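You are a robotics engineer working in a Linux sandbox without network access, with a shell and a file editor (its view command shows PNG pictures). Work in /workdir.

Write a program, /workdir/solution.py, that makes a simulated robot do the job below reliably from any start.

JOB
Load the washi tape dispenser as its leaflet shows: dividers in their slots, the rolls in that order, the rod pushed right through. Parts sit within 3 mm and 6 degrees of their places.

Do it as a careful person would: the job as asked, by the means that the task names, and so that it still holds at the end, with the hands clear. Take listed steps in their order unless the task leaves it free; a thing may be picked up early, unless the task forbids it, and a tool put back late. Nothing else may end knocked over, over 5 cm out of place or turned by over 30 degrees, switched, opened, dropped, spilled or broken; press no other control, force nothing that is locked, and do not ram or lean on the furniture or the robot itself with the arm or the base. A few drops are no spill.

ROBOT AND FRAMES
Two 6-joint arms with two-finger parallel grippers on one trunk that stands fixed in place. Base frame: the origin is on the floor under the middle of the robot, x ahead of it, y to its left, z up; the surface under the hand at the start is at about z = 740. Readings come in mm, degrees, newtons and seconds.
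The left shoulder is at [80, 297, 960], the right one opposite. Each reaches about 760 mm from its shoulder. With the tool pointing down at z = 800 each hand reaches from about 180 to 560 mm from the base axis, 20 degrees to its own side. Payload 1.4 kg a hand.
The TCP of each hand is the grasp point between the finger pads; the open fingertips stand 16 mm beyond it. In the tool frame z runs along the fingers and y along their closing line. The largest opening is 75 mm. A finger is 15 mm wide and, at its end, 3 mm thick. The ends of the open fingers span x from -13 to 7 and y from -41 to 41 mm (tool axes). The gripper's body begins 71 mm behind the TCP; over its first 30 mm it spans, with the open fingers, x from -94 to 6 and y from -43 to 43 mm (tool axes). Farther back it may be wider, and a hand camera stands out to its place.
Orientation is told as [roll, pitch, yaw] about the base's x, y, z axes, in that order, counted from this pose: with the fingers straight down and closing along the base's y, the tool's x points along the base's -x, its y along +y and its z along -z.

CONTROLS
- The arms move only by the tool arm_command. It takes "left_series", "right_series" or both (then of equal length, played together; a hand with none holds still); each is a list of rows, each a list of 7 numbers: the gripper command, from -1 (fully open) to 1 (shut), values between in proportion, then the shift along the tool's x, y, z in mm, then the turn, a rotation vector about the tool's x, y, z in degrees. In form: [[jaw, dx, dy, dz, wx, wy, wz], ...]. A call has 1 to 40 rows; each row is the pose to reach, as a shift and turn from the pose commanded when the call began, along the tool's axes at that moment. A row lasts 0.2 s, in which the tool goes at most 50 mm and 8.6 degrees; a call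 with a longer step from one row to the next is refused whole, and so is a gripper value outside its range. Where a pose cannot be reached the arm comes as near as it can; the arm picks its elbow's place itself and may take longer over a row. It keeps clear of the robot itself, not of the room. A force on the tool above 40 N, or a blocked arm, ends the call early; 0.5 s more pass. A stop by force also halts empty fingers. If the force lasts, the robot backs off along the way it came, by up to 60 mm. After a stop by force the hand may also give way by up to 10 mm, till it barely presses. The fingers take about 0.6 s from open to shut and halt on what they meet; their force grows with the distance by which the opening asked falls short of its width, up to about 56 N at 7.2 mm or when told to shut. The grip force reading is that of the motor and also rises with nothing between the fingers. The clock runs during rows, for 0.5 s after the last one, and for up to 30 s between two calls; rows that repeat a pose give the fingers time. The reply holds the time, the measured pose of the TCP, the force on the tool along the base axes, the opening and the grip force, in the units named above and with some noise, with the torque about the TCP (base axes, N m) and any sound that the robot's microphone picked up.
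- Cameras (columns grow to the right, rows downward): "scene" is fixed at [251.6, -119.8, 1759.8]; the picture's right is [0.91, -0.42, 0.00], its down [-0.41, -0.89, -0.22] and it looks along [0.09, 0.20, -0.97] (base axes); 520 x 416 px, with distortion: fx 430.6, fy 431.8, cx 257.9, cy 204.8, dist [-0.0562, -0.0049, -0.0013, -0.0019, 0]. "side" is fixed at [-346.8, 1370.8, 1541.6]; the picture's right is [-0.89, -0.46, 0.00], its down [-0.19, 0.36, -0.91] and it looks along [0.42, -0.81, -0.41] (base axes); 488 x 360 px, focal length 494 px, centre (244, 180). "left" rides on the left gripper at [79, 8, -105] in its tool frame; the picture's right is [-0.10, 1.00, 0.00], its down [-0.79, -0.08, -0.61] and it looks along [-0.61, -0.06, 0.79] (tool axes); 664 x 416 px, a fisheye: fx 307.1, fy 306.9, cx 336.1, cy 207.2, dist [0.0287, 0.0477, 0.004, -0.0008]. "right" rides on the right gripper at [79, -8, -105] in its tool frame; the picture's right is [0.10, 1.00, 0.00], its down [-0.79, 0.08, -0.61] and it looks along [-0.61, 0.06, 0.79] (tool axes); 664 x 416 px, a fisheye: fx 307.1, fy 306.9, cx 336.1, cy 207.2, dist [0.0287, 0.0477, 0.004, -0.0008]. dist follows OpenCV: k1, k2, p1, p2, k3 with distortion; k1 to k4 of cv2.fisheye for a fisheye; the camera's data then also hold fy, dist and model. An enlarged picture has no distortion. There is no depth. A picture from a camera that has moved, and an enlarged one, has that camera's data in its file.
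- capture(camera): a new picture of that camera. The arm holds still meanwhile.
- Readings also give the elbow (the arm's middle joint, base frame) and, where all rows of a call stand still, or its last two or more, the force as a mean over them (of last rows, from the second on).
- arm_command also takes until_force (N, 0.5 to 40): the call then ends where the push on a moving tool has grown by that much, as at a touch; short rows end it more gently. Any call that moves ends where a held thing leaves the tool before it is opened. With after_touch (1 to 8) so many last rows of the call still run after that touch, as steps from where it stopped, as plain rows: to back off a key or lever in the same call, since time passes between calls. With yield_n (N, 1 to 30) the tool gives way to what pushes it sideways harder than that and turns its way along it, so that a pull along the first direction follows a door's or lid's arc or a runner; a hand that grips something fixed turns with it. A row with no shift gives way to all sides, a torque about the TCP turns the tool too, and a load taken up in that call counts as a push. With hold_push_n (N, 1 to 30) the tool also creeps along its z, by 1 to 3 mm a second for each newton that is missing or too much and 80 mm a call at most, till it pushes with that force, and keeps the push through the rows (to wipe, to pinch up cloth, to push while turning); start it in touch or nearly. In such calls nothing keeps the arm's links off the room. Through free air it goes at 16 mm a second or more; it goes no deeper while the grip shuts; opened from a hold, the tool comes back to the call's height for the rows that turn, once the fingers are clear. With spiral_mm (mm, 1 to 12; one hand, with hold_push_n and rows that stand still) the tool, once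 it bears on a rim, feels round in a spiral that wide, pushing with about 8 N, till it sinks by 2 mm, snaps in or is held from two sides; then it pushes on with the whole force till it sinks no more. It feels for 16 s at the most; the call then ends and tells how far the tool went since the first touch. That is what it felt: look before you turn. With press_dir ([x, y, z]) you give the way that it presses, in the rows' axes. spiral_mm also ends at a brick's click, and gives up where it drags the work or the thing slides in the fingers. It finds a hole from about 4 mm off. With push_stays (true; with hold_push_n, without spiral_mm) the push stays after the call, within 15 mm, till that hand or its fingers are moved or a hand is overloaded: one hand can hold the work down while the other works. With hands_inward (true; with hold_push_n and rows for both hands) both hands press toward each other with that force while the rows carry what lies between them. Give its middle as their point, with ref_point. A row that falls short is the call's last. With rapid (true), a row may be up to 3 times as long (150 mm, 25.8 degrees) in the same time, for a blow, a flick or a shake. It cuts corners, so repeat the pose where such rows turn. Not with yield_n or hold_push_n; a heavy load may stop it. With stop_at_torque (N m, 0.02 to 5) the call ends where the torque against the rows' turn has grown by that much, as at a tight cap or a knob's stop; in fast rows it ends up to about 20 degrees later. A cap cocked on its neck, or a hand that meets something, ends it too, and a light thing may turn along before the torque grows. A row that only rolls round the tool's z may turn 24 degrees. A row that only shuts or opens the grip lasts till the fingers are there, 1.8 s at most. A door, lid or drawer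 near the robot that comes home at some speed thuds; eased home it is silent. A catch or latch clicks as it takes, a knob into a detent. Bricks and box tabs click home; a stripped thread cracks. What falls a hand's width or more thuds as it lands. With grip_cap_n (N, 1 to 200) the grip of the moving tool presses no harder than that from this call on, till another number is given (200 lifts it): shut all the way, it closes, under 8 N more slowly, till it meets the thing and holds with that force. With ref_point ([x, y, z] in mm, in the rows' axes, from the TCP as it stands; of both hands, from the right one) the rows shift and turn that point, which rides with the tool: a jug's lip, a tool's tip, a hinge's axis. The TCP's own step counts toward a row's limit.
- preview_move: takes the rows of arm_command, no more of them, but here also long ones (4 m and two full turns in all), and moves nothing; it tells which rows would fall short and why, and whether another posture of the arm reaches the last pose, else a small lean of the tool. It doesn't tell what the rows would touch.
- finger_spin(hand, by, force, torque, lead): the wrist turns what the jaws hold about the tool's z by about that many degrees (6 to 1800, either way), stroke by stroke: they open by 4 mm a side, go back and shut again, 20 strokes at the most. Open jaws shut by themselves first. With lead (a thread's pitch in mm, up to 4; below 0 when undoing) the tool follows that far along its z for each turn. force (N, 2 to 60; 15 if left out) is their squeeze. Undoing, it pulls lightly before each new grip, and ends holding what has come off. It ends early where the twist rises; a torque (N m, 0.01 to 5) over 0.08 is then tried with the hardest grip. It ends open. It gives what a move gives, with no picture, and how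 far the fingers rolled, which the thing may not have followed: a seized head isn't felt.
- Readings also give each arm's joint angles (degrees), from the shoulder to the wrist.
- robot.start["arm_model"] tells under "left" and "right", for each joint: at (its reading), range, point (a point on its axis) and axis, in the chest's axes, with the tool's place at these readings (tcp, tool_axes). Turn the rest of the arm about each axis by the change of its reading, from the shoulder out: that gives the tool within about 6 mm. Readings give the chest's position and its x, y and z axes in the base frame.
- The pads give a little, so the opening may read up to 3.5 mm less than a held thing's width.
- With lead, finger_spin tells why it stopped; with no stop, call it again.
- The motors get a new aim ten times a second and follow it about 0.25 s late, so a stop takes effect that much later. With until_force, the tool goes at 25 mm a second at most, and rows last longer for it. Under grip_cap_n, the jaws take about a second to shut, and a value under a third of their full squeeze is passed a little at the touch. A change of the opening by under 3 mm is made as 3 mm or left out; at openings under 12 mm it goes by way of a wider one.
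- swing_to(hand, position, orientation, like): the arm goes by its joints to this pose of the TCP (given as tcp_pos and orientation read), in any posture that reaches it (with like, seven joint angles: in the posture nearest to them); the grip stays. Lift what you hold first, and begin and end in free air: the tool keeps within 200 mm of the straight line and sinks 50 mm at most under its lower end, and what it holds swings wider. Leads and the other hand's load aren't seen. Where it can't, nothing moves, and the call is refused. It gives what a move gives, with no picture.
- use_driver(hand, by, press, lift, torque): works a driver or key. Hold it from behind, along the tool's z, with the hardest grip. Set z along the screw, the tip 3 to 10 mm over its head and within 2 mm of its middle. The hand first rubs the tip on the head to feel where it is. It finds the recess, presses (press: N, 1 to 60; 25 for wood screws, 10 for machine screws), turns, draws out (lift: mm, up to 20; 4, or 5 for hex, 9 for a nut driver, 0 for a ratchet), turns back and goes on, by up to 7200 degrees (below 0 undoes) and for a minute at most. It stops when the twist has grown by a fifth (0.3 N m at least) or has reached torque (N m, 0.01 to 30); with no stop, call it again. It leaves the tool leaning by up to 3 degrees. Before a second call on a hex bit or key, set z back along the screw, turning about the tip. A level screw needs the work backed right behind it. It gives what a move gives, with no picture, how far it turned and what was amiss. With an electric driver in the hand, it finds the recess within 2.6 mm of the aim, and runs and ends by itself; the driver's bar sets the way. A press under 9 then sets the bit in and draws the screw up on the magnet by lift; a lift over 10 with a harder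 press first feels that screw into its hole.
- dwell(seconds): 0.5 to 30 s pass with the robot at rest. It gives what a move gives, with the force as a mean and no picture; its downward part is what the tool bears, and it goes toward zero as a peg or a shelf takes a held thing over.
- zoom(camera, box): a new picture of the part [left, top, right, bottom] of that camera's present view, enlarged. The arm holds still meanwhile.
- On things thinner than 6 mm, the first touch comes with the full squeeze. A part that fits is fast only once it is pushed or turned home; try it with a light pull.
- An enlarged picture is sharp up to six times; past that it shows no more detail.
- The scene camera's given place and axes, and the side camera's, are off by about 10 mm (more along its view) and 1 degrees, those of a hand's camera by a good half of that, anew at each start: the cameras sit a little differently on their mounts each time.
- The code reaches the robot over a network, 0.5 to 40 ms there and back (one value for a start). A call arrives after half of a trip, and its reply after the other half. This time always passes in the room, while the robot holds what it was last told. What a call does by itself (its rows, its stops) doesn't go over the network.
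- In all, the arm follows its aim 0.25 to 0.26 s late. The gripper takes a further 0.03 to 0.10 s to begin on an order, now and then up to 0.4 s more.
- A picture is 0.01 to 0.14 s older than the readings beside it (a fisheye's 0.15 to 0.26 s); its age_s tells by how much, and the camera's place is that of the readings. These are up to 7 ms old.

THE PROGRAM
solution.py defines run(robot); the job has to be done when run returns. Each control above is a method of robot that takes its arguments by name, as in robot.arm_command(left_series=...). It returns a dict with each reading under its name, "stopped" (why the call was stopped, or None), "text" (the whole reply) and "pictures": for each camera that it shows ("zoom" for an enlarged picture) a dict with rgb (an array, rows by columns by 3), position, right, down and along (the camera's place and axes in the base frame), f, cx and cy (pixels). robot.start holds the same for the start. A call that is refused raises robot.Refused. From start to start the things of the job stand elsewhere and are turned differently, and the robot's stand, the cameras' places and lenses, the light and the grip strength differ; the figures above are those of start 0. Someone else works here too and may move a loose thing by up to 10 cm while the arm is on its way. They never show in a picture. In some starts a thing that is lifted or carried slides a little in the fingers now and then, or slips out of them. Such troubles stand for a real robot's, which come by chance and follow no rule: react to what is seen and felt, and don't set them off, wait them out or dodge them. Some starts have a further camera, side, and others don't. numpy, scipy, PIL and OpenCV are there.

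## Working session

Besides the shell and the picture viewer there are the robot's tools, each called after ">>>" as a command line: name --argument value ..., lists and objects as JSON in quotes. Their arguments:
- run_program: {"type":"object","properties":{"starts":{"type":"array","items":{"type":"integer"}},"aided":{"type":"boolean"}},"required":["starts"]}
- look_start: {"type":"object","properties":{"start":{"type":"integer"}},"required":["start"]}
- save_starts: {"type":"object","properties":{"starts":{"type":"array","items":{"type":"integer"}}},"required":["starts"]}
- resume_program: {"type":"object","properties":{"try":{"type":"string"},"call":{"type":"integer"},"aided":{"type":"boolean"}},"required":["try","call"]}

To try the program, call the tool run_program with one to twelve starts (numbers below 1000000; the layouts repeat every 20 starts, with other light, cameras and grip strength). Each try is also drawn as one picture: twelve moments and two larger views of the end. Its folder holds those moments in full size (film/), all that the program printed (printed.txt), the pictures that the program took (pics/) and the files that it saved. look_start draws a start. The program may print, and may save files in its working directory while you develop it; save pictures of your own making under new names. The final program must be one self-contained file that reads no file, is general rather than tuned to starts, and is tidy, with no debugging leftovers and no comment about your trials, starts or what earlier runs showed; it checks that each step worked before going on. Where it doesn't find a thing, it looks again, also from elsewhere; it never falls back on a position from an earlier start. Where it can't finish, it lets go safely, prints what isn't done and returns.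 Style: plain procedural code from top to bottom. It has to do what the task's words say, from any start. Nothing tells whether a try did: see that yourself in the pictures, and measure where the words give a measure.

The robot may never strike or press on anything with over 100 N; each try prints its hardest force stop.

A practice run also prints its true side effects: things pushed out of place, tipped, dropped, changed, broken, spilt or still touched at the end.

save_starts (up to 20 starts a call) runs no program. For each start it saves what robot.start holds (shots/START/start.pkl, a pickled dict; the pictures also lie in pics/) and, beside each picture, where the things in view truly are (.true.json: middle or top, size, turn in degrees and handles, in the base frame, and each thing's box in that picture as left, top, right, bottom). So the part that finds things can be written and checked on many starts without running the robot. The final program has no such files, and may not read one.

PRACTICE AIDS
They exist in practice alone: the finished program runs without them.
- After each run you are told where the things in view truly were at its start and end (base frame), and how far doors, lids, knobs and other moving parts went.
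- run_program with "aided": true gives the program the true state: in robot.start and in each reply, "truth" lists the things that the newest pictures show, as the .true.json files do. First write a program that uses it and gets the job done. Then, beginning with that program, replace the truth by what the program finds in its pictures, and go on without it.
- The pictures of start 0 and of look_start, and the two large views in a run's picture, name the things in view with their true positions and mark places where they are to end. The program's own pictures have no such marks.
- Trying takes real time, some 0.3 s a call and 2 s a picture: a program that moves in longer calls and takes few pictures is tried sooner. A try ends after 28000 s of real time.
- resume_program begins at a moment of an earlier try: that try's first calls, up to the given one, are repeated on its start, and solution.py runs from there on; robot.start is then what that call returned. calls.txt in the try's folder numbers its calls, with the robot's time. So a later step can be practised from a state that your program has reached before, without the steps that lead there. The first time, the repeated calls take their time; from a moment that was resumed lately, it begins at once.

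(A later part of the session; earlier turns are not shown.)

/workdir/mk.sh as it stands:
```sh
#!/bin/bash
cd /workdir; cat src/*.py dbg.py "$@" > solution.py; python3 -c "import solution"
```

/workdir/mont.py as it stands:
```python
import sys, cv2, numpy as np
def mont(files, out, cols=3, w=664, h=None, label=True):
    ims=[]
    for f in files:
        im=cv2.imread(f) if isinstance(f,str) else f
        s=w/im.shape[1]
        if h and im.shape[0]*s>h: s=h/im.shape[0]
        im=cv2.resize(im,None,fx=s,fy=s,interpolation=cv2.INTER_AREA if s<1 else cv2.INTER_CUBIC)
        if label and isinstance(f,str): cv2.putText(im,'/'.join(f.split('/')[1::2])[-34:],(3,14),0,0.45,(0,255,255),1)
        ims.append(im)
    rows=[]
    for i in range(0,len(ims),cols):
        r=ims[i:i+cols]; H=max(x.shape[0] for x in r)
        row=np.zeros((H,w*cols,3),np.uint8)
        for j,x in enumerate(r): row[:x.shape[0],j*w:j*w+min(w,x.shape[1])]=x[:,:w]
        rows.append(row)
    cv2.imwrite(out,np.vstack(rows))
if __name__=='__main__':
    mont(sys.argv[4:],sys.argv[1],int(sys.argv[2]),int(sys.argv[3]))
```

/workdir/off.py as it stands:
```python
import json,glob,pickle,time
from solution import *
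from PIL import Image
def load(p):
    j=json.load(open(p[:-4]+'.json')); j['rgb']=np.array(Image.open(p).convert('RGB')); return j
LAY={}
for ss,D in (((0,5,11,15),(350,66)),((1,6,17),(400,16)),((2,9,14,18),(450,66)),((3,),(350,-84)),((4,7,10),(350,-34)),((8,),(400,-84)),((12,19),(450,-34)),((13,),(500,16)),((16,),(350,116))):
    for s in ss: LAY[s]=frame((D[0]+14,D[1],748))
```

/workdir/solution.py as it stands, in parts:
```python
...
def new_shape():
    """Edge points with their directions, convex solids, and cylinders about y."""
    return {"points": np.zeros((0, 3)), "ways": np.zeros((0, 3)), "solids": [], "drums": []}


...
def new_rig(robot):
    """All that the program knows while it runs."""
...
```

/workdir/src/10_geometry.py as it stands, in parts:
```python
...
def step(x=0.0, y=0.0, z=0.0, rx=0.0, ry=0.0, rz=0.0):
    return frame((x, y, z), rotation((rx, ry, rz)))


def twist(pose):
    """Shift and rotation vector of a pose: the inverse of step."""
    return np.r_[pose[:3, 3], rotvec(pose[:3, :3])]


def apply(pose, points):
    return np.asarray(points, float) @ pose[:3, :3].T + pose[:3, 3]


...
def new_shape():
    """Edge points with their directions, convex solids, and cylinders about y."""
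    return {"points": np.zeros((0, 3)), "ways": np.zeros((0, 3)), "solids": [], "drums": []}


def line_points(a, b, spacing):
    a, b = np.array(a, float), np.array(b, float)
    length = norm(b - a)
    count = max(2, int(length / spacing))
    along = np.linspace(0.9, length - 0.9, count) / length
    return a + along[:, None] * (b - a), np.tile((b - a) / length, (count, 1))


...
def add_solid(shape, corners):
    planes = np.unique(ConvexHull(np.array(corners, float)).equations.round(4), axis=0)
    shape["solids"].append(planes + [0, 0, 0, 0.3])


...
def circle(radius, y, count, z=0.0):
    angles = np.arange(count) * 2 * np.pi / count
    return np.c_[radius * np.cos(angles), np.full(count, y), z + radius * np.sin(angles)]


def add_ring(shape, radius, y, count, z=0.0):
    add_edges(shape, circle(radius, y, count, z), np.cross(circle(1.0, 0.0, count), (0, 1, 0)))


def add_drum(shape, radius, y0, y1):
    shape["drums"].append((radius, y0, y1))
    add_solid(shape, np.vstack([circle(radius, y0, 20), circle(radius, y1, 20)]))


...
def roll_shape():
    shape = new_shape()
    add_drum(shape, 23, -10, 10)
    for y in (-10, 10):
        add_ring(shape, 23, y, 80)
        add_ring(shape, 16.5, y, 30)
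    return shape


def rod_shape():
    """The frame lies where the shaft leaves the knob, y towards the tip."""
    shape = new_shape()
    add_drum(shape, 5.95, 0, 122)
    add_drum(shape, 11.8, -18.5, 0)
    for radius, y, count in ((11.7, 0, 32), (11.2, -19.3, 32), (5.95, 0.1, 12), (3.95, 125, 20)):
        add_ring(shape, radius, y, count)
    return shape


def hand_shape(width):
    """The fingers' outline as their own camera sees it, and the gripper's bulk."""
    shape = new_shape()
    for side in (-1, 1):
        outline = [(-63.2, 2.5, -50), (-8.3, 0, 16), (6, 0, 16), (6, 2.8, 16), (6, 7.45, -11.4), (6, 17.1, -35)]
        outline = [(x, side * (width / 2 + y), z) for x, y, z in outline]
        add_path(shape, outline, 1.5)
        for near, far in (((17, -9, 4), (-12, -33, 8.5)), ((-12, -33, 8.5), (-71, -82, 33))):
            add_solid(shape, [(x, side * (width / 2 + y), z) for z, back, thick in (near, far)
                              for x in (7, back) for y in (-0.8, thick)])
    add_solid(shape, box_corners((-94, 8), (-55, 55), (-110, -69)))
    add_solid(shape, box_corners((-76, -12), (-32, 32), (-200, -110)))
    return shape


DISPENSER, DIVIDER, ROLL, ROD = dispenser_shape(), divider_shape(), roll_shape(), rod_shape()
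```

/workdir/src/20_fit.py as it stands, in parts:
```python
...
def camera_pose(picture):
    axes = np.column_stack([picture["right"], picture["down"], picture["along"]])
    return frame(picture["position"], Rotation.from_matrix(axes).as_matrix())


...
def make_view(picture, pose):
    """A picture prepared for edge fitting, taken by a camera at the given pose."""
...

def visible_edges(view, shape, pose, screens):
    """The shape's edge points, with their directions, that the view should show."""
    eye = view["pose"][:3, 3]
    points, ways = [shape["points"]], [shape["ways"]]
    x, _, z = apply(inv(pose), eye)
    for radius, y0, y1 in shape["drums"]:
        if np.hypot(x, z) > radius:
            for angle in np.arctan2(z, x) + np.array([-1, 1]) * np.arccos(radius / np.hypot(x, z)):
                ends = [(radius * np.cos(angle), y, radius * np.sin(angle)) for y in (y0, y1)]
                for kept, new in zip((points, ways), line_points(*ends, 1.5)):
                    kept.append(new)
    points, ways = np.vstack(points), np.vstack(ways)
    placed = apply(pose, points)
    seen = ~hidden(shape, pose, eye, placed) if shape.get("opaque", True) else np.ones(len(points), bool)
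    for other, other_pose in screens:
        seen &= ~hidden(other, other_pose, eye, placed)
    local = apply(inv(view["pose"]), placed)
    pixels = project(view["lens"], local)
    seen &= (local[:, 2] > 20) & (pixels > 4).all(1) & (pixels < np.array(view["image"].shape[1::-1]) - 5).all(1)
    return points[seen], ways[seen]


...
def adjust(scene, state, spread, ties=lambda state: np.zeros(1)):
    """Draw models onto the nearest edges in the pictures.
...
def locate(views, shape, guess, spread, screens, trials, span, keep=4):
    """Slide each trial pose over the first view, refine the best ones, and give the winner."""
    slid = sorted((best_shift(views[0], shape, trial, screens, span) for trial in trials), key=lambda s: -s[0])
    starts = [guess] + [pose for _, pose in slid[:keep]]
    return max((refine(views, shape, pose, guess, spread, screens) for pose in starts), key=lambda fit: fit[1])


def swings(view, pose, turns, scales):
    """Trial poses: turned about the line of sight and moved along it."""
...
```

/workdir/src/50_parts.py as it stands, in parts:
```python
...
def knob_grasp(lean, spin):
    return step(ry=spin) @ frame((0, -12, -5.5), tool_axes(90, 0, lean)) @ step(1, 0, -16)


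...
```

```bash
cd /workdir && d=runs/015_start21; e=runs/015_start33; ./lg 21 | grep -E "^held rod" | head -14 | cut -c1-200 | sed 's/dT.*F/F/'; python3 mont.py v/m.png 3 660 $d/o376_held.jpg $d/o378_rod.jpg $d/o383_rod.jpg $e/o176_held.jpg $e/o184_held.jpg $e/o185_held.jpg
```

```text
held rod 0.76 [0.74 0.74 0.75] [2.56 -89.27 90.98 0.61 -0.02 0.07] F [-2.3 0. 0.7] 758.10 336
held rod 0.73 [0.59 0.8 0.76] [-0.13 -76.46 37.75 -0.13 0.47 -0.28] F [0.5 0.3 -0.1] 761.50 338
held rod 0.70 [0.56 0.79 0.72] [-0.89 -66.86 36.57 -0.07 0.28 -0.34] F [-4.4 -0.3 -0.2] 775.60 340
held rod 0.69 [0.59 0.79 0.72] [-0.29 -66.76 37.18 0.09 0.27 -0.15] F [-4.4 -0.3 -0.2] 775.60 342
held rod 0.70 [0.59 0.79 0.73] [-0.47 -60.99 37.45 0.03 0.3 0.05] F [-1.8 -2.1 -0.1] 779.10 344
held rod 0.70 [0.62 0.8 0.74] [0.14 -60.62 36.75 0.27 0.69 -0.81] F [-1.8 -7.1 1.5] 781.80 346
held rod 0.70 [0.62 0.8 0.78] [0.22 -60.98 37.22 0.87 0.47 -0.46] F [-4.7 -7.7 1.7] 784.40 348
held rod 0.69 [0.63 0.8 0.76] [0.2 -60.22 37.22 1.2 0.62 -0.45] F [2.8 -7.4 -1.3] 787.10 350
held rod 0.70 [0.62 0.8 0.77] [0.2 -59.66 37.33 0.8 0.8 -0.67] F [-1. -8.8 -1.6] 789.80 352
held rod 0.69 [0.61 0.8 0.75] [-0.35 -59. 37.9 0.7 0.55 -0.46] F [1. -10.1 -1.8] 792.40 354
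held rod 0.70 [0.57 0.79 0.72] [0.06 -57.61 37.39 -0.12 0.84 -0.85] F [-2. -13.8 -0.5] 795.10 356
held rod 0.69 [0.57 0.79 0.77] [0.13 -54.21 37.39 -0.07 0.69 -1.] F [0.3 -14.8 -0.5] 797.70 358
held rod 0.69 [0.55 0.78 0.78] [0.05 -49.18 37.29 -0.49 0.73 -0.23] F [-2.3 -14.1 -0.4] 800.40 360
held rod 0.69 [0.54 0.77 0.81] [0.18 -38.89 37.18 -0.55 0.36 -0.44] F [-3.9 -15.6 -1.1] 803.10 362
```

View /workdir/v/m.png

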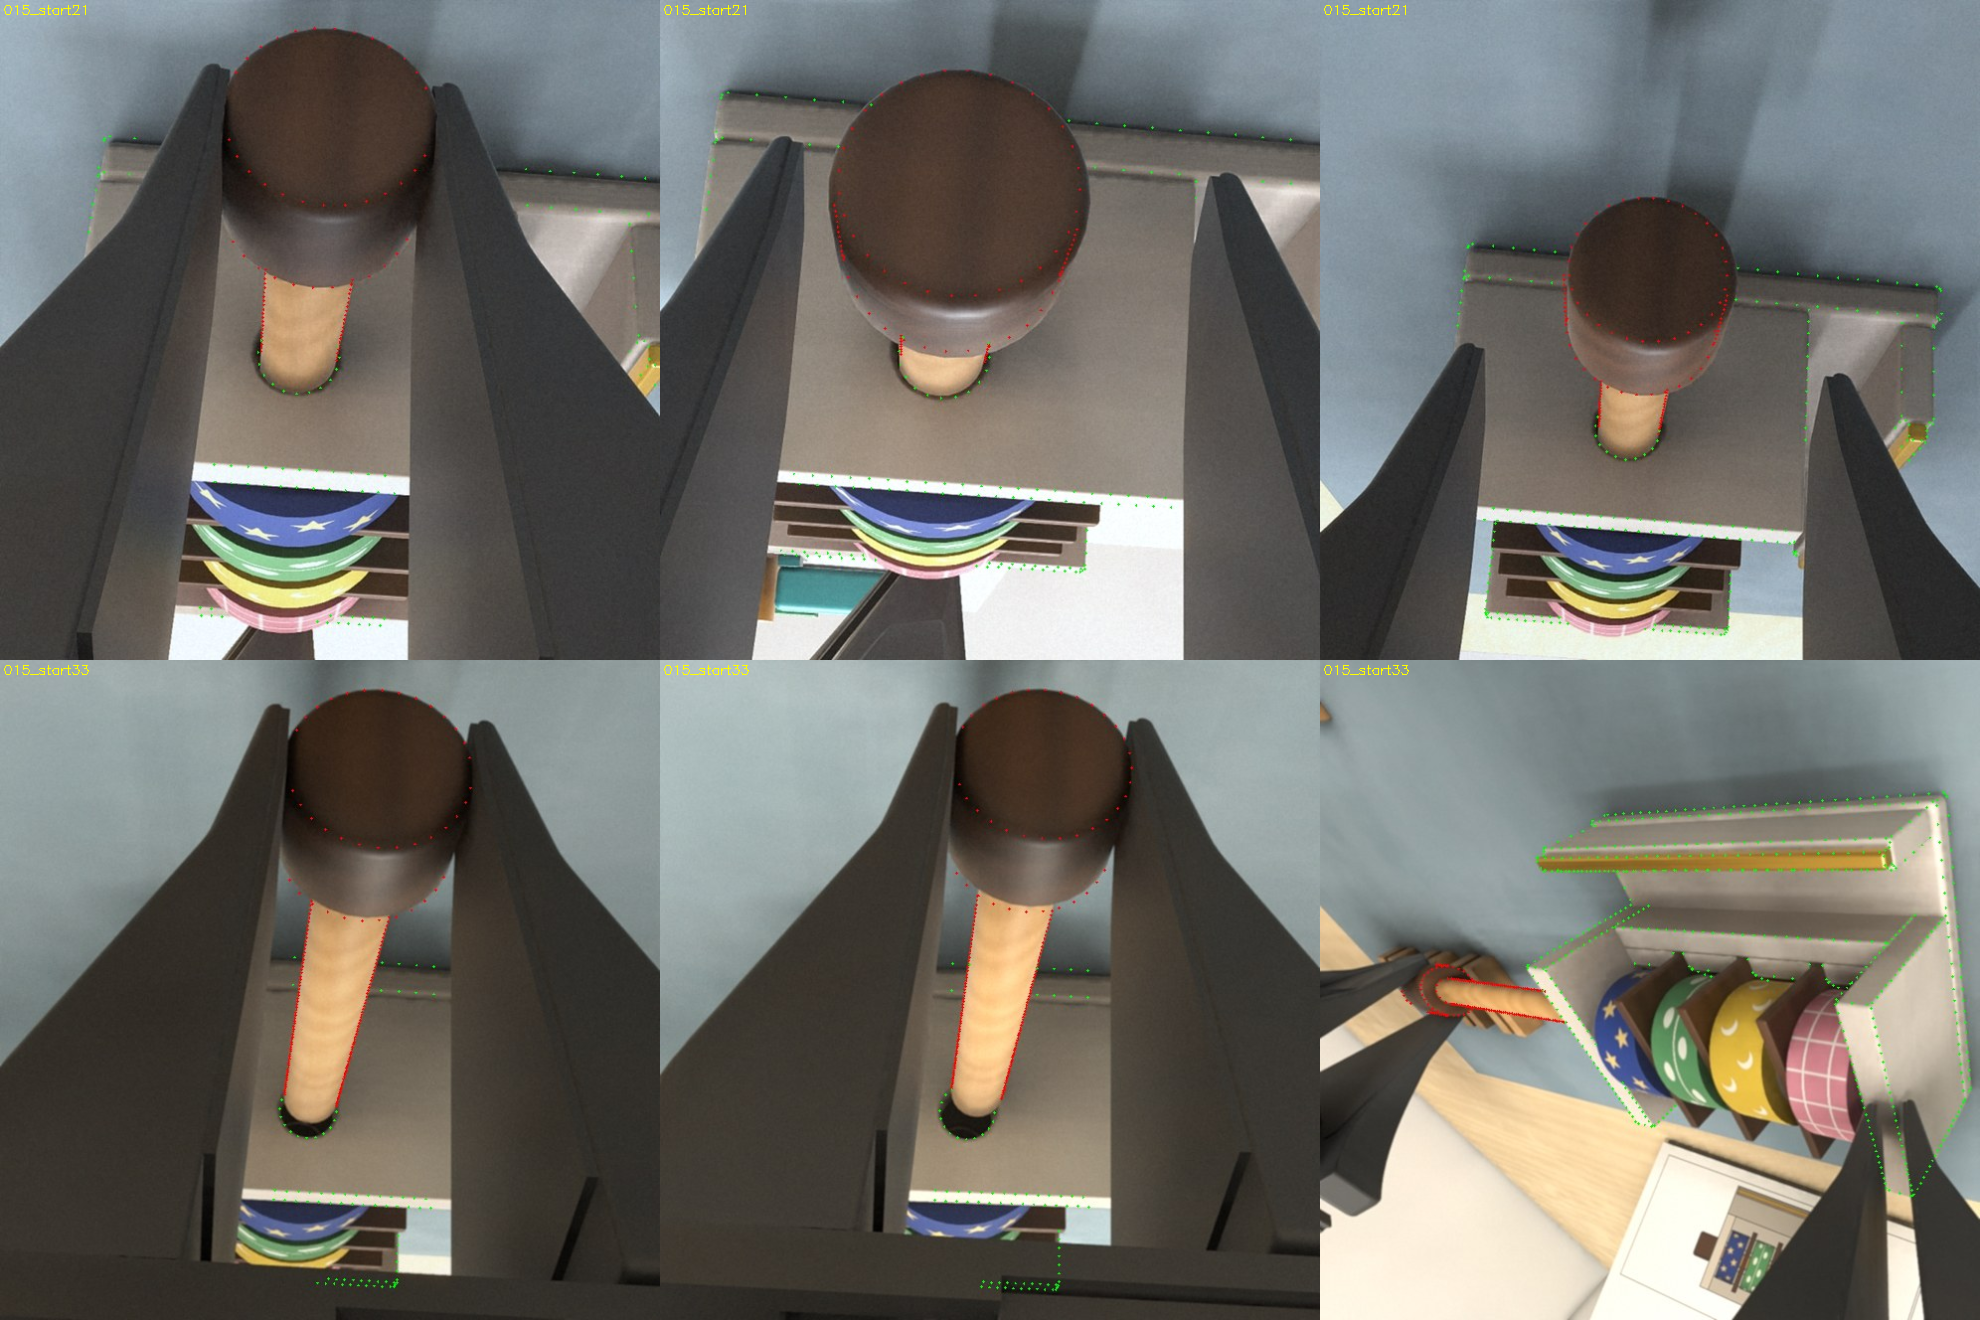

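```bash
cd /workdir && python3 - <<'E'
def sub(path, old, new, count=1):
    s=open(path).read()
    assert old in s, (path, old)
    open(path,'w').write(s.replace(old,new,count))
g='src/10_geometry.py'
sub(g,'''    """Edge points with their directions, convex solids, and cylinders about y."""
    return {"points": np.zeros((0, 3)), "ways": np.zeros((0, 3)), "solids": [], "drums": []}''',
'''    """Edge points with their directions, convex solids, and turned profiles of (radius, y)."""
    return {"points": np.zeros((0, 3)), "ways": np.zeros((0, 3)), "solids": [], "profiles": []}''')
sub(g,'''def add_drum(shape, radius, y0, y1):
    shape["drums"].append((radius, y0, y1))
    add_solid(shape, np.vstack([circle(radius, y0, 20), circle(radius, y1, 20)]))
''','''def add_turned(shape, profile):
    shape["profiles"].append(np.array(profile, float))
    add_solid(shape, np.vstack([circle(radius, y, 16) for radius, y in profile]))
''')
sub(g,'    add_drum(shape, 23, -10, 10)\n','    add_turned(shape, [(23, -10), (23, 10)])\n')
sub(g,'''    add_drum(shape, 5.95, 0, 122)
    add_drum(shape, 11.8, -18.5, 0)
    for radius, y, count in ((11.7, 0, 32), (11.2, -19.3, 32), (5.95, 0.1, 12), (3.95, 125, 20)):
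        add_ring(shape, radius, y, count)
''','''    add_turned(shape, [(0, -20), (10.5, -20), (12, -18.5), (12, -1.5), (10.5, 0), (0, 0)])
    add_turned(shape, [(6, 0), (6, 122), (4, 125), (0, 125)])
    add_ring(shape, 6, 0.1, 12)
''')
sub(g,'(-55, 55), (-110, -69)','(-55, 55), (-110, -65)')
f='src/20_fit.py'
sub(f,'''def visible_edges(''','''def outline_of(profile, eye):
    """Points and directions of a turned profile's outline, seen from the eye: its flanks and its rims."""
    pieces, reach = [], np.hypot(eye[0], eye[2])
    for (radius, y0), (other, y1) in zip(profile, profile[1:]):
        if radius == other < reach:
            for angle in np.arctan2(eye[2], eye[0]) + np.array([-1, 1]) * np.arccos(radius / reach):
                pieces.append(line_points(*[(radius * np.cos(angle), y, radius * np.sin(angle)) for y in (y0, y1)], 1.5))
    radial, slopes = circle(1.0, 0.0, 64), np.diff(profile, axis=0)
    for k, (radius, y) in enumerate(profile[1:-1]):
        before, after = (dy * (radial @ eye - radius) > dr * (eye[1] - y) for dr, dy in slopes[k:k + 2])
        pieces.append((circle(radius, y, 64)[before != after], np.cross(radial, (0, 1, 0))[before != after]))
    return pieces


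def visible_edges(''')
sub(f,'''    points, ways = [shape["points"]], [shape["ways"]]
    x, _, z = apply(inv(pose), eye)
    for radius, y0, y1 in shape["drums"]:
        if np.hypot(x, z) > radius:
            for angle in np.arctan2(z, x) + np.array([-1, 1]) * np.arccos(radius / np.hypot(x, z)):
                ends = [(radius * np.cos(angle), y, radius * np.sin(angle)) for y in (y0, y1)]
                for kept, new in zip((points, ways), line_points(*ends, 1.5)):
                    kept.append(new)
    points, ways = np.vstack(points), np.vstack(ways)
''','''    pieces = [(shape["points"], shape["ways"])]
    for profile in shape["profiles"]:
        pieces += outline_of(profile, apply(inv(pose), eye))
    points, ways = map(np.vstack, zip(*pieces))
''')
E
./mk.sh; ls runs/015_start21/pics | grep png | sed -n '/70[0-9]_/p;/71[0-9]_/p;/73[0-9]_/p' | tr '\n' ' '; sed -n '708,716p' runs/015_start21/calls.txt; ls runs/015_start21/pics | wc -l;  ls runs/015_start21/pics | tail -4
```

```text
702_zoom.png 703_zoom.png 704_zoom.png 705_zoom.png 707_zoom.png 708_zoom.png 710_zoom.png 711_zoom.png 713_zoom.png 714_zoom.png 716_zoom.png 717_zoom.png 719_zoom.png 731_zoom.png 732_zoom.png 734_zoom.png 735_zoom.png 737_zoom.png 738_zoom.png 708 821.5 s arm_command
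709 821.6 s zoom
710 821.9 s zoom
711 825.6 s arm_command
712 827.0 s arm_command
713 828.1 s arm_command
714 828.2 s zoom
715 831.9 s arm_command
716 835.2 s arm_command
966
877_zoom.json
877_zoom.png
879_zoom.json
879_zoom.png
```

```bash
cd /workdir && cat > t7.py <<'E'
import glob,json,numpy as np,solution,pickle
from solution import *
from off import load
st=pickle.load(open('shots/0/start.pkl','rb'))
class R: start=st
rig=new_rig(R); mount=rig['right']['mount']
def rod(R,c,mid,rs=6.0,tip=(122,4)):
    s=new_shape()
    if mid: p=[(0,-20),(R-c,-20),(R-c*.293,-20+c*.293),(R,-20+c),(R,-c),(R-c*.293,-c*.293),(R-c,0),(0,0)]
    else: p=[(0,-20),(R-c,-20),(R,-20+c),(R,-c),(R-c,0),(0,0)]
    add_turned(s,p); add_turned(s,[(rs,0),(rs,tip[0]),(tip[1],125),(0,125)]); return s
V=[]
for run,lo,hi in (('015_start21',660,722),('015_start33',370,420)):
    fs=[f for f in sorted(glob.glob(f'runs/{run}/pics/*_zoom.png')) if lo<int(f.split('/')[-1][:3])<hi]
    for f in fs:
        p=load(f)
        if p['position'][1]<-120 and p['position'][2]<900 and p['along'][1]>.5:
            # camera pose of zoom vs. hand camera: same position; use fingers-free guess from geometry
            V.append((f,p))
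print(len(V),[v[0][-12:-9] for v in V])
pickle.dump(V,open('/tmp/V.pkl','wb'))
print({k:(v if k!='rgb' else 0) for k,v in V[0][1].items()})
E
python3 t7.py
```

```text
19 ['677', '679', '681', '690', '703', '705', '708', '711', '714', '717', '720', '387', '389', '391', '394', '400', '403', '416', '419']
{'position': [310.7, -432.3, 890.6], 'right': [-0.9966, -0.0799, 0.02], 'down': [-0.0217, 0.4888, 0.8721], 'along': [-0.0795, 0.8688, -0.4889], 'f': 810.4, 'cx': 353.2, 'cy': 473.4, 'age_s': 0.19, 'rgb': 0}
```

```bash
cd /workdir && cat > t8.py <<'E'
exec(open('t7.py').read().split('V=[]')[0])
V=pickle.load(open('/tmp/V.pkl','rb'))
items=[]
for f,p in V:
    cam=camera_pose(p); view=make_view(p,cam); tool=cam@inv(mount); guess=tool@inv(knob_grasp(25,0))
    scr=[(hand_shape(23 if f[-12:-9] not in('717','720') else 40),tool)]
    trials=[s for t in (-8,-4,0,4,8,12) for s in swings(view,guess@step(rx=t),(0,),(0.96,1,1.04))]
    pose,sh=locate([view],ROD,guess,(5,5,5,8,.01,4),scr,trials,10)
    print(f[-12:-9],round(sh,2),twist(inv(guess)@pose).round(1))
    if sh>.35: items.append((view,pose,scr))
pickle.dump(items,open('/tmp/I.pkl','wb'))
for R_ in (11.8,12,12.2):
  for c,mid in ((1,0),(1.5,0),(2,0),(1.5,1),(2,1),(2.5,1),(3,1)):
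    s=rod(R_,c,mid)
    o=[adjust(lambda x:[(v,s,p@step(*x),scr)],np.zeros(6),(5,5,5,8,.01,4)) for v,p,scr in items]
    print(R_,c,mid,np.mean([x[1][0,0]/x[1][0,1] for x in o]).round(3),np.mean([x[0] for x in o],0).round(2))
E
python3 t8.py
```

```text
677 0.35 [  2.2  -1.4  -7.9 -18.8   0.    0.6]
679 0.55 [  5.6   5.2 -12.9  -3.5  -0.   -0.3]
681 0.85 [ 4.3 -4.4  5.1  0.6 -0.  -0.1]
690 0.85 [ 4.7 -5.6  5.4  0.4 -0.  -0. ]
703 0.84 [ 4.7 -5.6  5.3  0.4 -0.  -0. ]
705 0.85 [ 4.7 -5.5  5.3  0.3 -0.  -0. ]
708 0.84 [ 4.7 -5.6  5.3  0.3 -0.  -0. ]
711 0.85 [ 4.7 -5.9  6.   3.5 -0.   0. ]
714 0.83 [ 4.8 -5.8  6.   3.9 -0.   0.1]
717 0.8 [ 4.7 -5.8  5.9  3.7 -0.   0. ]
720 0.8 [ 4.7 -5.9  5.9  3.1 -0.  -0. ]
387 0.15 [ 5.4 -0.1 -4.1 -5.6  0.  -0.5]
389 0.44 [-4.1  4.8 -8.2 -9.   0.   0.6]
391 0.69 [-6.3  9.5 -3.5 -0.6  0.   0.4]
394 0.81 [-5.   6.9 -4.2  1.   0.   0.6]
400 0.75 [-4.6  6.6 -3.8  1.   0.   0.8]
403 0.83 [-4.6  6.7 -3.8  1.   0.   0.6]
416 0.83 [-4.6  6.5 -3.7  0.9  0.   0.5]
419 0.82 [-4.6  6.5 -3.7  0.9  0.   0.6]
11.8 1 0 0.839 [-0.06  0.58 -0.51  0.18 -0.   -0.02]
11.8 1.5 0 0.843 [ 0.02 -0.74  0.2  -0.01  0.    0.  ]
11.8 2 0 0.793 [ 0.05 -1.23  0.33 -0.01  0.    0.01]
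11.8 1.5 1 0.858 [-0.   -0.09 -0.07  0.05 -0.   -0.  ]
11.8 2 1 0.84 [ 0.06 -1.19  0.5  -0.1  -0.    0.02]
11.8 2.5 1 0.789 [ 0.06 -1.35  0.41 -0.03 -0.    0.01]
11.8 3 1 0.786 [ 0.01 -0.98 -0.09  0.17 -0.   -0.  ]
12 1 0 0.798 [-0.13  1.76 -1.02  0.28  0.   -0.04]
12 1.5 0 0.836 [-0.01  0.36 -0.3   0.11 -0.   -0.  ]
12 2 0 0.818 [ 0.05 -0.83  0.29 -0.04  0.    0.02]
12 1.5 1 0.838 [-0.06  1.17 -0.64  0.17  0.   -0.01]
12 2 1 0.852 [ 0.01 -0.04 -0.02  0.02 -0.    0.01]
12 2.5 1 0.825 [ 0.06 -1.02  0.48 -0.11 -0.    0.02]
12 3 1 0.786 [ 0.06 -1.1   0.26  0.01 -0.    0.02]
12.2 1 0 0.741 [-0.14  2.4  -1.36  0.37 -0.   -0.03]
12.2 1.5 0 0.8 [-0.07  1.37 -0.87  0.26 -0.   -0.01]
12.2 2 0 0.818 [ 0.01 -0.02 -0.12  0.07 -0.    0.01]
12.2 1.5 1 0.787 [-0.12  2.24 -1.22  0.33  0.   -0.03]
12.2 2 1 0.833 [-0.06  1.1  -0.61  0.17  0.   -0.01]
12.2 2.5 1 0.841 [ 0.02 -0.16  0.03  0.01 -0.    0.01]
12.2 3 1 0.818 [ 0.06 -1.    0.43 -0.08 -0.    0.02]
```

```bash
cd /workdir && ls && wc -l src/* && cat src/10_geometry.py src/20_fit.py
```

```text
base.py
calib.py
calib2.py
calib3.py
dbg.py
exp.py
exp2.py
grid.py
kin.py
lg
mk.sh
mont.py
nul.py
off.py
pics
runs
shots
sm
solution.py
src
src_old
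start0
t1.py
t2.py
t3.py
t4.py
t5.py
t6.py
t7.py
t8.py
v
vis0.py
  201 src/10_geometry.py
  193 src/20_fit.py
  222 src/30_arm.py
  190 src/40_survey.py
  393 src/50_parts.py
   72 src/60_main.py
 1271 total
"""Load the washi tape dispenser: dividers, rolls in the leaflet's order, then the rod.

The arm's readings are too coarse for the fits, so each part is steered by the hand
cameras: edge models of the dispenser, the parts and the fingers are fitted to
enlarged pictures. Lengths are in mm, angles in degrees, poses are 4 x 4 matrices.
"""
import itertools

import cv2
import numpy as np
from numpy.linalg import inv, norm
from scipy.spatial import ConvexHull
from scipy.spatial.transform import Rotation

HANDS = ("left", "right")
OTHER = {"left": "right", "right": "left"}
TOOL_DOWN = np.diag([-1.0, 1.0, -1.0])
BOARD_Z = 748.0

# The dispenser's frame lies on the board under the middle of the trough,
# x away from the cutter, y along the rod towards the blind hole.
PITCH = 28.65
AXIS_Z = 37.4
WALL_Y = 64.9
WALL_TOP = 56.0
SLOT_TOP = 26.0
SLOT_FLOOR = 8.0
ROD_LENGTH = 125.0

# Hue from, hue to, least saturation.
COLOURS = {"pink": (300, 365, 0.15), "yellow": (41, 64, 0.42), "green": (105, 172, 0.2), "blue": (217, 250, 0.36),
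           "wood": (8, 39, 0.28), "board": (175, 217, 0.07)}
ROLL_COLOURS = ("blue", "green", "pink", "yellow")


class Trouble(Exception):
    """A step that could not be done."""


# ---------------------------------------------------------------- poses

def rotation(vector):
    return Rotation.from_rotvec(np.array(vector, float), degrees=True).as_matrix()


def rotvec(matrix):
    return Rotation.from_matrix(matrix).as_rotvec(degrees=True)


def frame(place=(0, 0, 0), axes=np.eye(3)):
    pose = np.eye(4)
    pose[:3, :3], pose[:3, 3] = axes, place
    return pose


def step(x=0.0, y=0.0, z=0.0, rx=0.0, ry=0.0, rz=0.0):
    return frame((x, y, z), rotation((rx, ry, rz)))


def twist(pose):
    """Shift and rotation vector of a pose: the inverse of step."""
    return np.r_[pose[:3, 3], rotvec(pose[:3, :3])]


def apply(pose, points):
    return np.asarray(points, float) @ pose[:3, :3].T + pose[:3, 3]


def shifted(pose, shift):
    return frame(pose[:3, 3] + shift, pose[:3, :3])


def tool_axes(yaw=0.0, lean_x=0.0, lean_y=0.0):
    """Fingers down, turned by yaw, then leaning to point towards +y and +x."""
    return rotation((0, -lean_x, 0)) @ rotation((lean_y, 0, 0)) @ rotation((0, 0, yaw)) @ TOOL_DOWN


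# ---------------------------------------------------------------- edge models

def new_shape():
    """Edge points with their directions, convex solids, and turned profiles of (radius, y)."""
    return {"points": np.zeros((0, 3)), "ways": np.zeros((0, 3)), "solids": [], "profiles": []}


def line_points(a, b, spacing):
    a, b = np.array(a, float), np.array(b, float)
    length = norm(b - a)
    count = max(2, int(length / spacing))
    along = np.linspace(0.9, length - 0.9, count) / length
    return a + along[:, None] * (b - a), np.tile((b - a) / length, (count, 1))


def add_edges(shape, points, ways):
    shape["points"] = np.vstack([shape["points"], points])
    shape["ways"] = np.vstack([shape["ways"], ways])


def add_path(shape, corners, spacing=2.5):
    for a, b in zip(corners, corners[1:]):
        add_edges(shape, *line_points(a, b, spacing))


def add_solid(shape, corners):
    planes = np.unique(ConvexHull(np.array(corners, float)).equations.round(4), axis=0)
    shape["solids"].append(planes + [0, 0, 0, 0.3])


def box_corners(xs, ys, zs):
    return [(x, y, z) for x in xs for y in ys for z in zs]


def add_box(shape, xs, ys, zs, spacing=2.5, underside=True):
    for x, y in zip(np.repeat(xs, 2), np.tile(ys, 2)):
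        add_path(shape, [(x, y, zs[0]), (x, y, zs[1])], spacing)
    for z in zs if underside else zs[1:]:
        add_path(shape, [(xs[i], ys[j], z) for i, j in ((0, 0), (0, 1), (1, 1), (1, 0), (0, 0))], spacing)
    add_solid(shape, box_corners(xs, ys, zs))


def circle(radius, y, count, z=0.0):
    angles = np.arange(count) * 2 * np.pi / count
    return np.c_[radius * np.cos(angles), np.full(count, y), z + radius * np.sin(angles)]


def add_ring(shape, radius, y, count, z=0.0):
    add_edges(shape, circle(radius, y, count, z), np.cross(circle(1.0, 0.0, count), (0, 1, 0)))


def add_turned(shape, profile):
    shape["profiles"].append(np.array(profile, float))
    add_solid(shape, np.vstack([circle(radius, y, 16) for radius, y in profile]))


def dispenser_shape():
    shape = new_shape()
    add_box(shape, (-63.8, 35.7), (-64.8, 64.8), (0, 7.2), 4)
    add_box(shape, (-62.7, -55.9), (-62.6, 62.6), (7.2, 29.9), 4, False)
    add_box(shape, (-61.1, -57.4), (-62.6, 62.6), (29.9, 34), 4, False)
    add_solid(shape, box_corners((-12, 12), (-55, 55), (0, 14.1)))
    profile = [(0, 14.15), (10.1, 14.15), (22, SLOT_TOP), (28.35, SLOT_TOP)]
    beds = np.array([-55, -PITCH - 2.35, 2.35 - PITCH, -2.35, 2.35, PITCH - 2.35, PITCH + 2.35, 55]).reshape(4, 2)
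    for side in (-1, 1):
        add_box(shape, (-35.7, 35.7), (side * 55.1, side * 64.8), (7.2, 55.75), 2.5, False)
        add_solid(shape, box_corners((side * 28.35, side * 35.7), (-55, 55), (0, SLOT_TOP)))
        add_path(shape, [(side * 35.7, y, SLOT_TOP) for y in (-55, 55)], 4)
        for bed in beds:
            add_solid(shape, [(side * x, y, h) for x, z in profile[1:] for h in (0, z) for y in bed])
            for x, z in profile[1:3]:
                add_path(shape, [(side * x, y, z) for y in bed], 5)
        for y in beds.ravel()[1:-1]:
            add_path(shape, [(side * x, y, z) for x, z in profile])
    for y in (-64.8, -55.1, 55.1):
        add_ring(shape, 6.4, y, 20, AXIS_Z)
    return shape


def divider_shape():
    """The frame lies in the middle of the lower edge; the hole is nearer to the top."""
    shape = new_shape()
    add_box(shape, (-27.85, 27.85), (-1.88, 1.88), (0.15, 47.85), 1.3)
    for y in (-1.9, 1.9):
        add_ring(shape, 6.9, y, 24, 29.1)
    return shape


def roll_shape():
    shape = new_shape()
    add_turned(shape, [(23, -10), (23, 10)])
    for y in (-10, 10):
        add_ring(shape, 23, y, 80)
        add_ring(shape, 16.5, y, 30)
    return shape


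def rod_shape():
    """The frame lies where the shaft leaves the knob, y towards the tip."""
    shape = new_shape()
    add_turned(shape, [(0, -20), (10.5, -20), (12, -18.5), (12, -1.5), (10.5, 0), (0, 0)])
    add_turned(shape, [(6, 0), (6, 122), (4, 125), (0, 125)])
    add_ring(shape, 6, 0.1, 12)
    return shape


def hand_shape(width):
    """The fingers' outline as their own camera sees it, and the gripper's bulk."""
    shape = new_shape()
    for side in (-1, 1):
        outline = [(-63.2, 2.5, -50), (-8.3, 0, 16), (6, 0, 16), (6, 2.8, 16), (6, 7.45, -11.4), (6, 17.1, -35)]
        outline = [(x, side * (width / 2 + y), z) for x, y, z in outline]
        add_path(shape, outline, 1.5)
        for near, far in (((17, -9, 4), (-12, -33, 8.5)), ((-12, -33, 8.5), (-71, -82, 33))):
            add_solid(shape, [(x, side * (width / 2 + y), z) for z, back, thick in (near, far)
                              for x in (7, back) for y in (-0.8, thick)])
    add_solid(shape, box_corners((-94, 8), (-55, 55), (-110, -65)))
    add_solid(shape, box_corners((-76, -12), (-32, 32), (-200, -110)))
    return shape


DISPENSER, DIVIDER, ROLL, ROD = dispenser_shape(), divider_shape(), roll_shape(), rod_shape()


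# ---------------------------------------------------------------- fitting models to pictures

def camera_pose(picture):
    axes = np.column_stack([picture["right"], picture["down"], picture["along"]])
    return frame(picture["position"], Rotation.from_matrix(axes).as_matrix())


def project(lens, points):
    """Pixels of points given in the camera's frame; enlarged pictures have no distortion."""
    flat = points[..., :2] / np.maximum(points[..., 2:], 1.0)
    if lens.get("model") == "fisheye":
        radius = np.maximum(norm(flat, axis=-1, keepdims=True), 1e-9)
        angle = np.arctan(radius)
        flat = flat / radius * angle * (1 + sum(k * angle ** (2 * i + 2) for i, k in enumerate(lens["dist"])))
    return flat * (lens["f"], lens.get("fy", lens["f"])) + (lens["cx"], lens["cy"])


def make_view(picture, pose):
    """A picture prepared for edge fitting, taken by a camera at the given pose."""
    image = cv2.GaussianBlur(16 * np.sqrt(picture["rgb"].astype(np.float32) + 4), (0, 0), 0.9)
    grain = np.median(norm(cv2.Sobel(image, -1, 1, 0), axis=2)) / 8
    small = cv2.resize(image, None, fx=0.5, fy=0.5, interpolation=cv2.INTER_AREA)
    gx, gy = cv2.Sobel(small, -1, 1, 0) / 8, cv2.Sobel(small, -1, 0, 1) / 8
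    angles = np.arange(8) * np.pi / 8
    slopes = [norm(gx * np.cos(a) + gy * np.sin(a), axis=2).astype(np.float32) for a in angles]
    maps = []
    for k in range(8):
        edge = np.clip((slopes[k] - 2.5 * slopes[k - 4] - grain) / 9, 0, 1).astype(np.float32)
        maps.append(cv2.GaussianBlur(cv2.dilate(edge, np.ones((2, 2))), (0, 0), 1.0)[::2, ::2])
    return {"lens": picture, "pose": pose, "image": image, "least": max(1.6, 3 * grain), "maps": np.array(maps)}


def hidden(shape, pose, eye, points):
    """Which points lie behind or within the shape's solids, seen from the eye."""
    eye, points = apply(inv(pose), eye), apply(inv(pose), points)
    covered = np.zeros(len(points), bool)
    for planes in shape["solids"]:
        rate = (points - eye) @ planes[:, :3].T
        rate[rate == 0] = 1e-12
        cross = -(planes[:, :3] @ eye + planes[:, 3]) / rate
        covered |= np.where(rate < 0, cross, 0).max(1) < np.where(rate > 0, cross, 1).min(1).clip(max=1)
    return covered


def outline_of(profile, eye):
    """Points and directions of a turned profile's outline, seen from the eye: its flanks and its rims."""
    pieces, reach = [], np.hypot(eye[0], eye[2])
    for (radius, y0), (other, y1) in zip(profile, profile[1:]):
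        if radius == other < reach:
            for angle in np.arctan2(eye[2], eye[0]) + np.array([-1, 1]) * np.arccos(radius / reach):
                pieces.append(line_points(*[(radius * np.cos(angle), y, radius * np.sin(angle)) for y in (y0, y1)], 1.5))
    radial, slopes = circle(1.0, 0.0, 64), np.diff(profile, axis=0)
    for k, (radius, y) in enumerate(profile[1:-1]):
        before, after = (dy * (radial @ eye - radius) > dr * (eye[1] - y) for dr, dy in slopes[k:k + 2])
        pieces.append((circle(radius, y, 64)[before != after], np.cross(radial, (0, 1, 0))[before != after]))
    return pieces


def visible_edges(view, shape, pose, screens):
    """The shape's edge points, with their directions, that the view should show."""
    eye = view["pose"][:3, 3]
    pieces = [(shape["points"], shape["ways"])]
    for profile in shape["profiles"]:
        pieces += outline_of(profile, apply(inv(pose), eye))
    points, ways = map(np.vstack, zip(*pieces))
    placed = apply(pose, points)
    seen = ~hidden(shape, pose, eye, placed) if shape.get("opaque", True) else np.ones(len(points), bool)
    for other, other_pose in screens:
        seen &= ~hidden(other, other_pose, eye, placed)
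    local = apply(inv(view["pose"]), placed)
    pixels = project(view["lens"], local)
    seen &= (local[:, 2] > 20) & (pixels > 4).all(1) & (pixels < np.array(view["image"].shape[1::-1]) - 5).all(1)
    return points[seen], ways[seen]


def edge_pixels(view, pose, points, ways):
    """Pixels of edge points and the edges' normals in the picture."""
    to_camera = inv(view["pose"]) @ pose
    pixels = project(view["lens"], apply(to_camera, points))
    along = project(view["lens"], apply(to_camera, points + 0.1 * ways)) - pixels
    return pixels, along[:, ::-1] * (1, -1) / np.maximum(norm(along, axis=1, keepdims=True), 1e-9)


def nearest_edges(view, pixels, normals, reach):
    """How far along each normal the likeliest edge lies, and how strong it is (0 to 1)."""
    offsets = np.arange(-int(reach) - 3, int(reach) + 4, dtype=float)
    lines = []
    for aside in (-2, 0, 2):
        at = pixels[:, None] + offsets[:, None] * normals[:, None] + aside * normals[:, None, ::-1] * (1, -1)
        lines.append(cv2.remap(view["image"], at.astype(np.float32), None, cv2.INTER_LINEAR,
                               borderMode=cv2.BORDER_REPLICATE))
    profile = sum(lines) / 3
    slope = norm(profile[:, 2:] - profile[:, :-2], axis=2) / 2
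    slope -= 0.5 * norm(lines[2] - lines[0], axis=2)[:, 1:-1] / 4
    before, here, after = slope[:, :-2], slope[:, 1:-1], slope[:, 2:]
    places = offsets[2:-2] + np.clip((after - before) / (2 * (2 * here - before - after) + 1e-6), -0.5, 0.5)
    strength = np.where((here > before) & (here >= after) & (here > view["least"]), np.sqrt(np.clip(here / 14, 0, 1)), 0)
    best = (strength * np.exp(-(places / reach) ** 2)).argmax(1)
    rows = np.arange(len(best))
    return places[rows, best], strength[rows, best]


def relative_poses(sightings):
    return [inv(view["pose"]) @ pose for view, _, pose, _ in sightings]


def adjust(scene, state, spread, ties=lambda state: np.zeros(1)):
    """Draw models onto the nearest edges in the pictures.

    scene(state) lists the sightings as (view, shape, pose, screens). The state is
    expected within spread of zero, and ties(state) is to be zero as well.
    Gives the state, and each sighting's met and shown edges.
    """
    weights = 1 / np.array(spread, float) ** 2
    here = relative_poses(scene(state))
    nudges = 0.01 * np.eye(len(state))
    nudged = [relative_poses(scene(state + nudge)) for nudge in nudges]
    follows = [np.transpose([twist(inv(pose) @ moved[k]) / 0.01 for moved in nudged]) for k, pose in enumerate(here)]
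    strain = np.array([(ties(state + nudge) - ties(state)) / 0.01 for nudge in nudges])
    for reach in (10, 7, 5, 3, 2):
        matches = {}
        for k, (view, shape, pose, screens) in enumerate(scene(state)):
            points, ways = visible_edges(view, shape, pose, screens)
            if len(points) >= 12:
                pixels, normals = edge_pixels(view, pose, points, ways)
                offset, strength = nearest_edges(view, pixels, normals, reach)
                matches[k] = (view["lens"], points, normals, pixels + offset[:, None] * normals, strength)
        for _ in range(3):
            stiffness, pull = np.diag(weights) + strain @ strain.T, -weights * state - strain @ ties(state)
            to_camera, counts = relative_poses(scene(state)), np.zeros((len(here), 2))
            for k, (lens, points, normals, found, strength) in matches.items():
                local = apply(to_camera[k], points)
                miss = ((found - project(lens, local)) * normals).sum(1)
                slope = np.c_[normals, -(normals * local[:, :2]).sum(1) / local[:, 2]]
                slope = slope * lens["f"] / local[:, 2:] @ to_camera[k][:3, :3]
                jacobian = np.c_[slope, np.radians(np.cross(points, slope))] @ follows[k]
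                trust = 0.3 * strength / (1 + (miss / (0.4 * reach)) ** 2) ** 2
                stiffness += jacobian.T @ (trust[:, None] * jacobian)
                pull += jacobian.T @ (trust * miss)
                counts[k] = (strength * np.exp(-(miss / 1.5) ** 2)).sum(), len(points)
            state = state + np.linalg.solve(stiffness, pull)
    return state, counts


def share_of(counts):
    met, shown = np.sum(counts, axis=0)
    return met / (shown + 15)


def refine(views, shape, pose, guess, spread, screens):
    """Fit one model, starting at a pose. Gives its pose and the share of its edges that are met."""
    state, counts = adjust(lambda state: [(view, shape, guess @ step(*state), screens) for view in views],
                           twist(inv(guess) @ pose), spread)
    return guess @ step(*state), share_of(counts)


def best_shift(view, shape, pose, screens, span):
    """Slide the model across the picture by up to span mm. Gives the match and the pose."""
    points, ways = visible_edges(view, shape, pose, screens)
    if len(points) < 12:
        return 0.0, pose
    thin = len(points) // 250 + 1
    points, ways = points[::thin], ways[::thin]
    pixels, normals = edge_pixels(view, pose, points, ways)
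    sight = apply(inv(view["pose"]) @ pose, points).mean(0)
    cell = 4 * sight[2] / view["lens"]["f"]
    cells = int(min(60, np.ceil(span / cell)))
    maps = np.pad(view["maps"], ((0, 0), (cells, cells + 1), (cells, cells + 1)))
    bins = np.round(np.arctan2(normals[:, 1], normals[:, 0]) * 8 / np.pi).astype(int) % 8
    total = np.zeros((2 * cells + 1, 2 * cells + 1), np.float32)
    for k, (u, v) in zip(bins, np.round(pixels / 4).astype(int)):
        total += maps[k, v:v + 2 * cells + 1, u:u + 2 * cells + 1]
    v, u = np.unravel_index(total.argmax(), total.shape)
    aim = sight + cell * np.array([u - cells, v - cells, 0])
    swing = step(0, 0, 0, *np.degrees(np.cross(sight, aim) / norm(sight) / norm(aim)))
    return total.max() / (len(points) + 15 / thin), view["pose"] @ swing @ inv(view["pose"]) @ pose


def locate(views, shape, guess, spread, screens, trials, span, keep=4):
    """Slide each trial pose over the first view, refine the best ones, and give the winner."""
    slid = sorted((best_shift(views[0], shape, trial, screens, span) for trial in trials), key=lambda s: -s[0])
    starts = [guess] + [pose for _, pose in slid[:keep]]
    return max((refine(views, shape, pose, guess, spread, screens) for pose in starts), key=lambda fit: fit[1])


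def swings(view, pose, turns, scales):
    """Trial poses: turned about the line of sight and moved along it."""
    eye = view["pose"][:3, 3]
    sight = pose[:3, 3] - eye
    return [frame(eye + scale * sight, rotation(turn * sight / norm(sight)) @ pose[:3, :3])
            for turn in turns for scale in scales]
```

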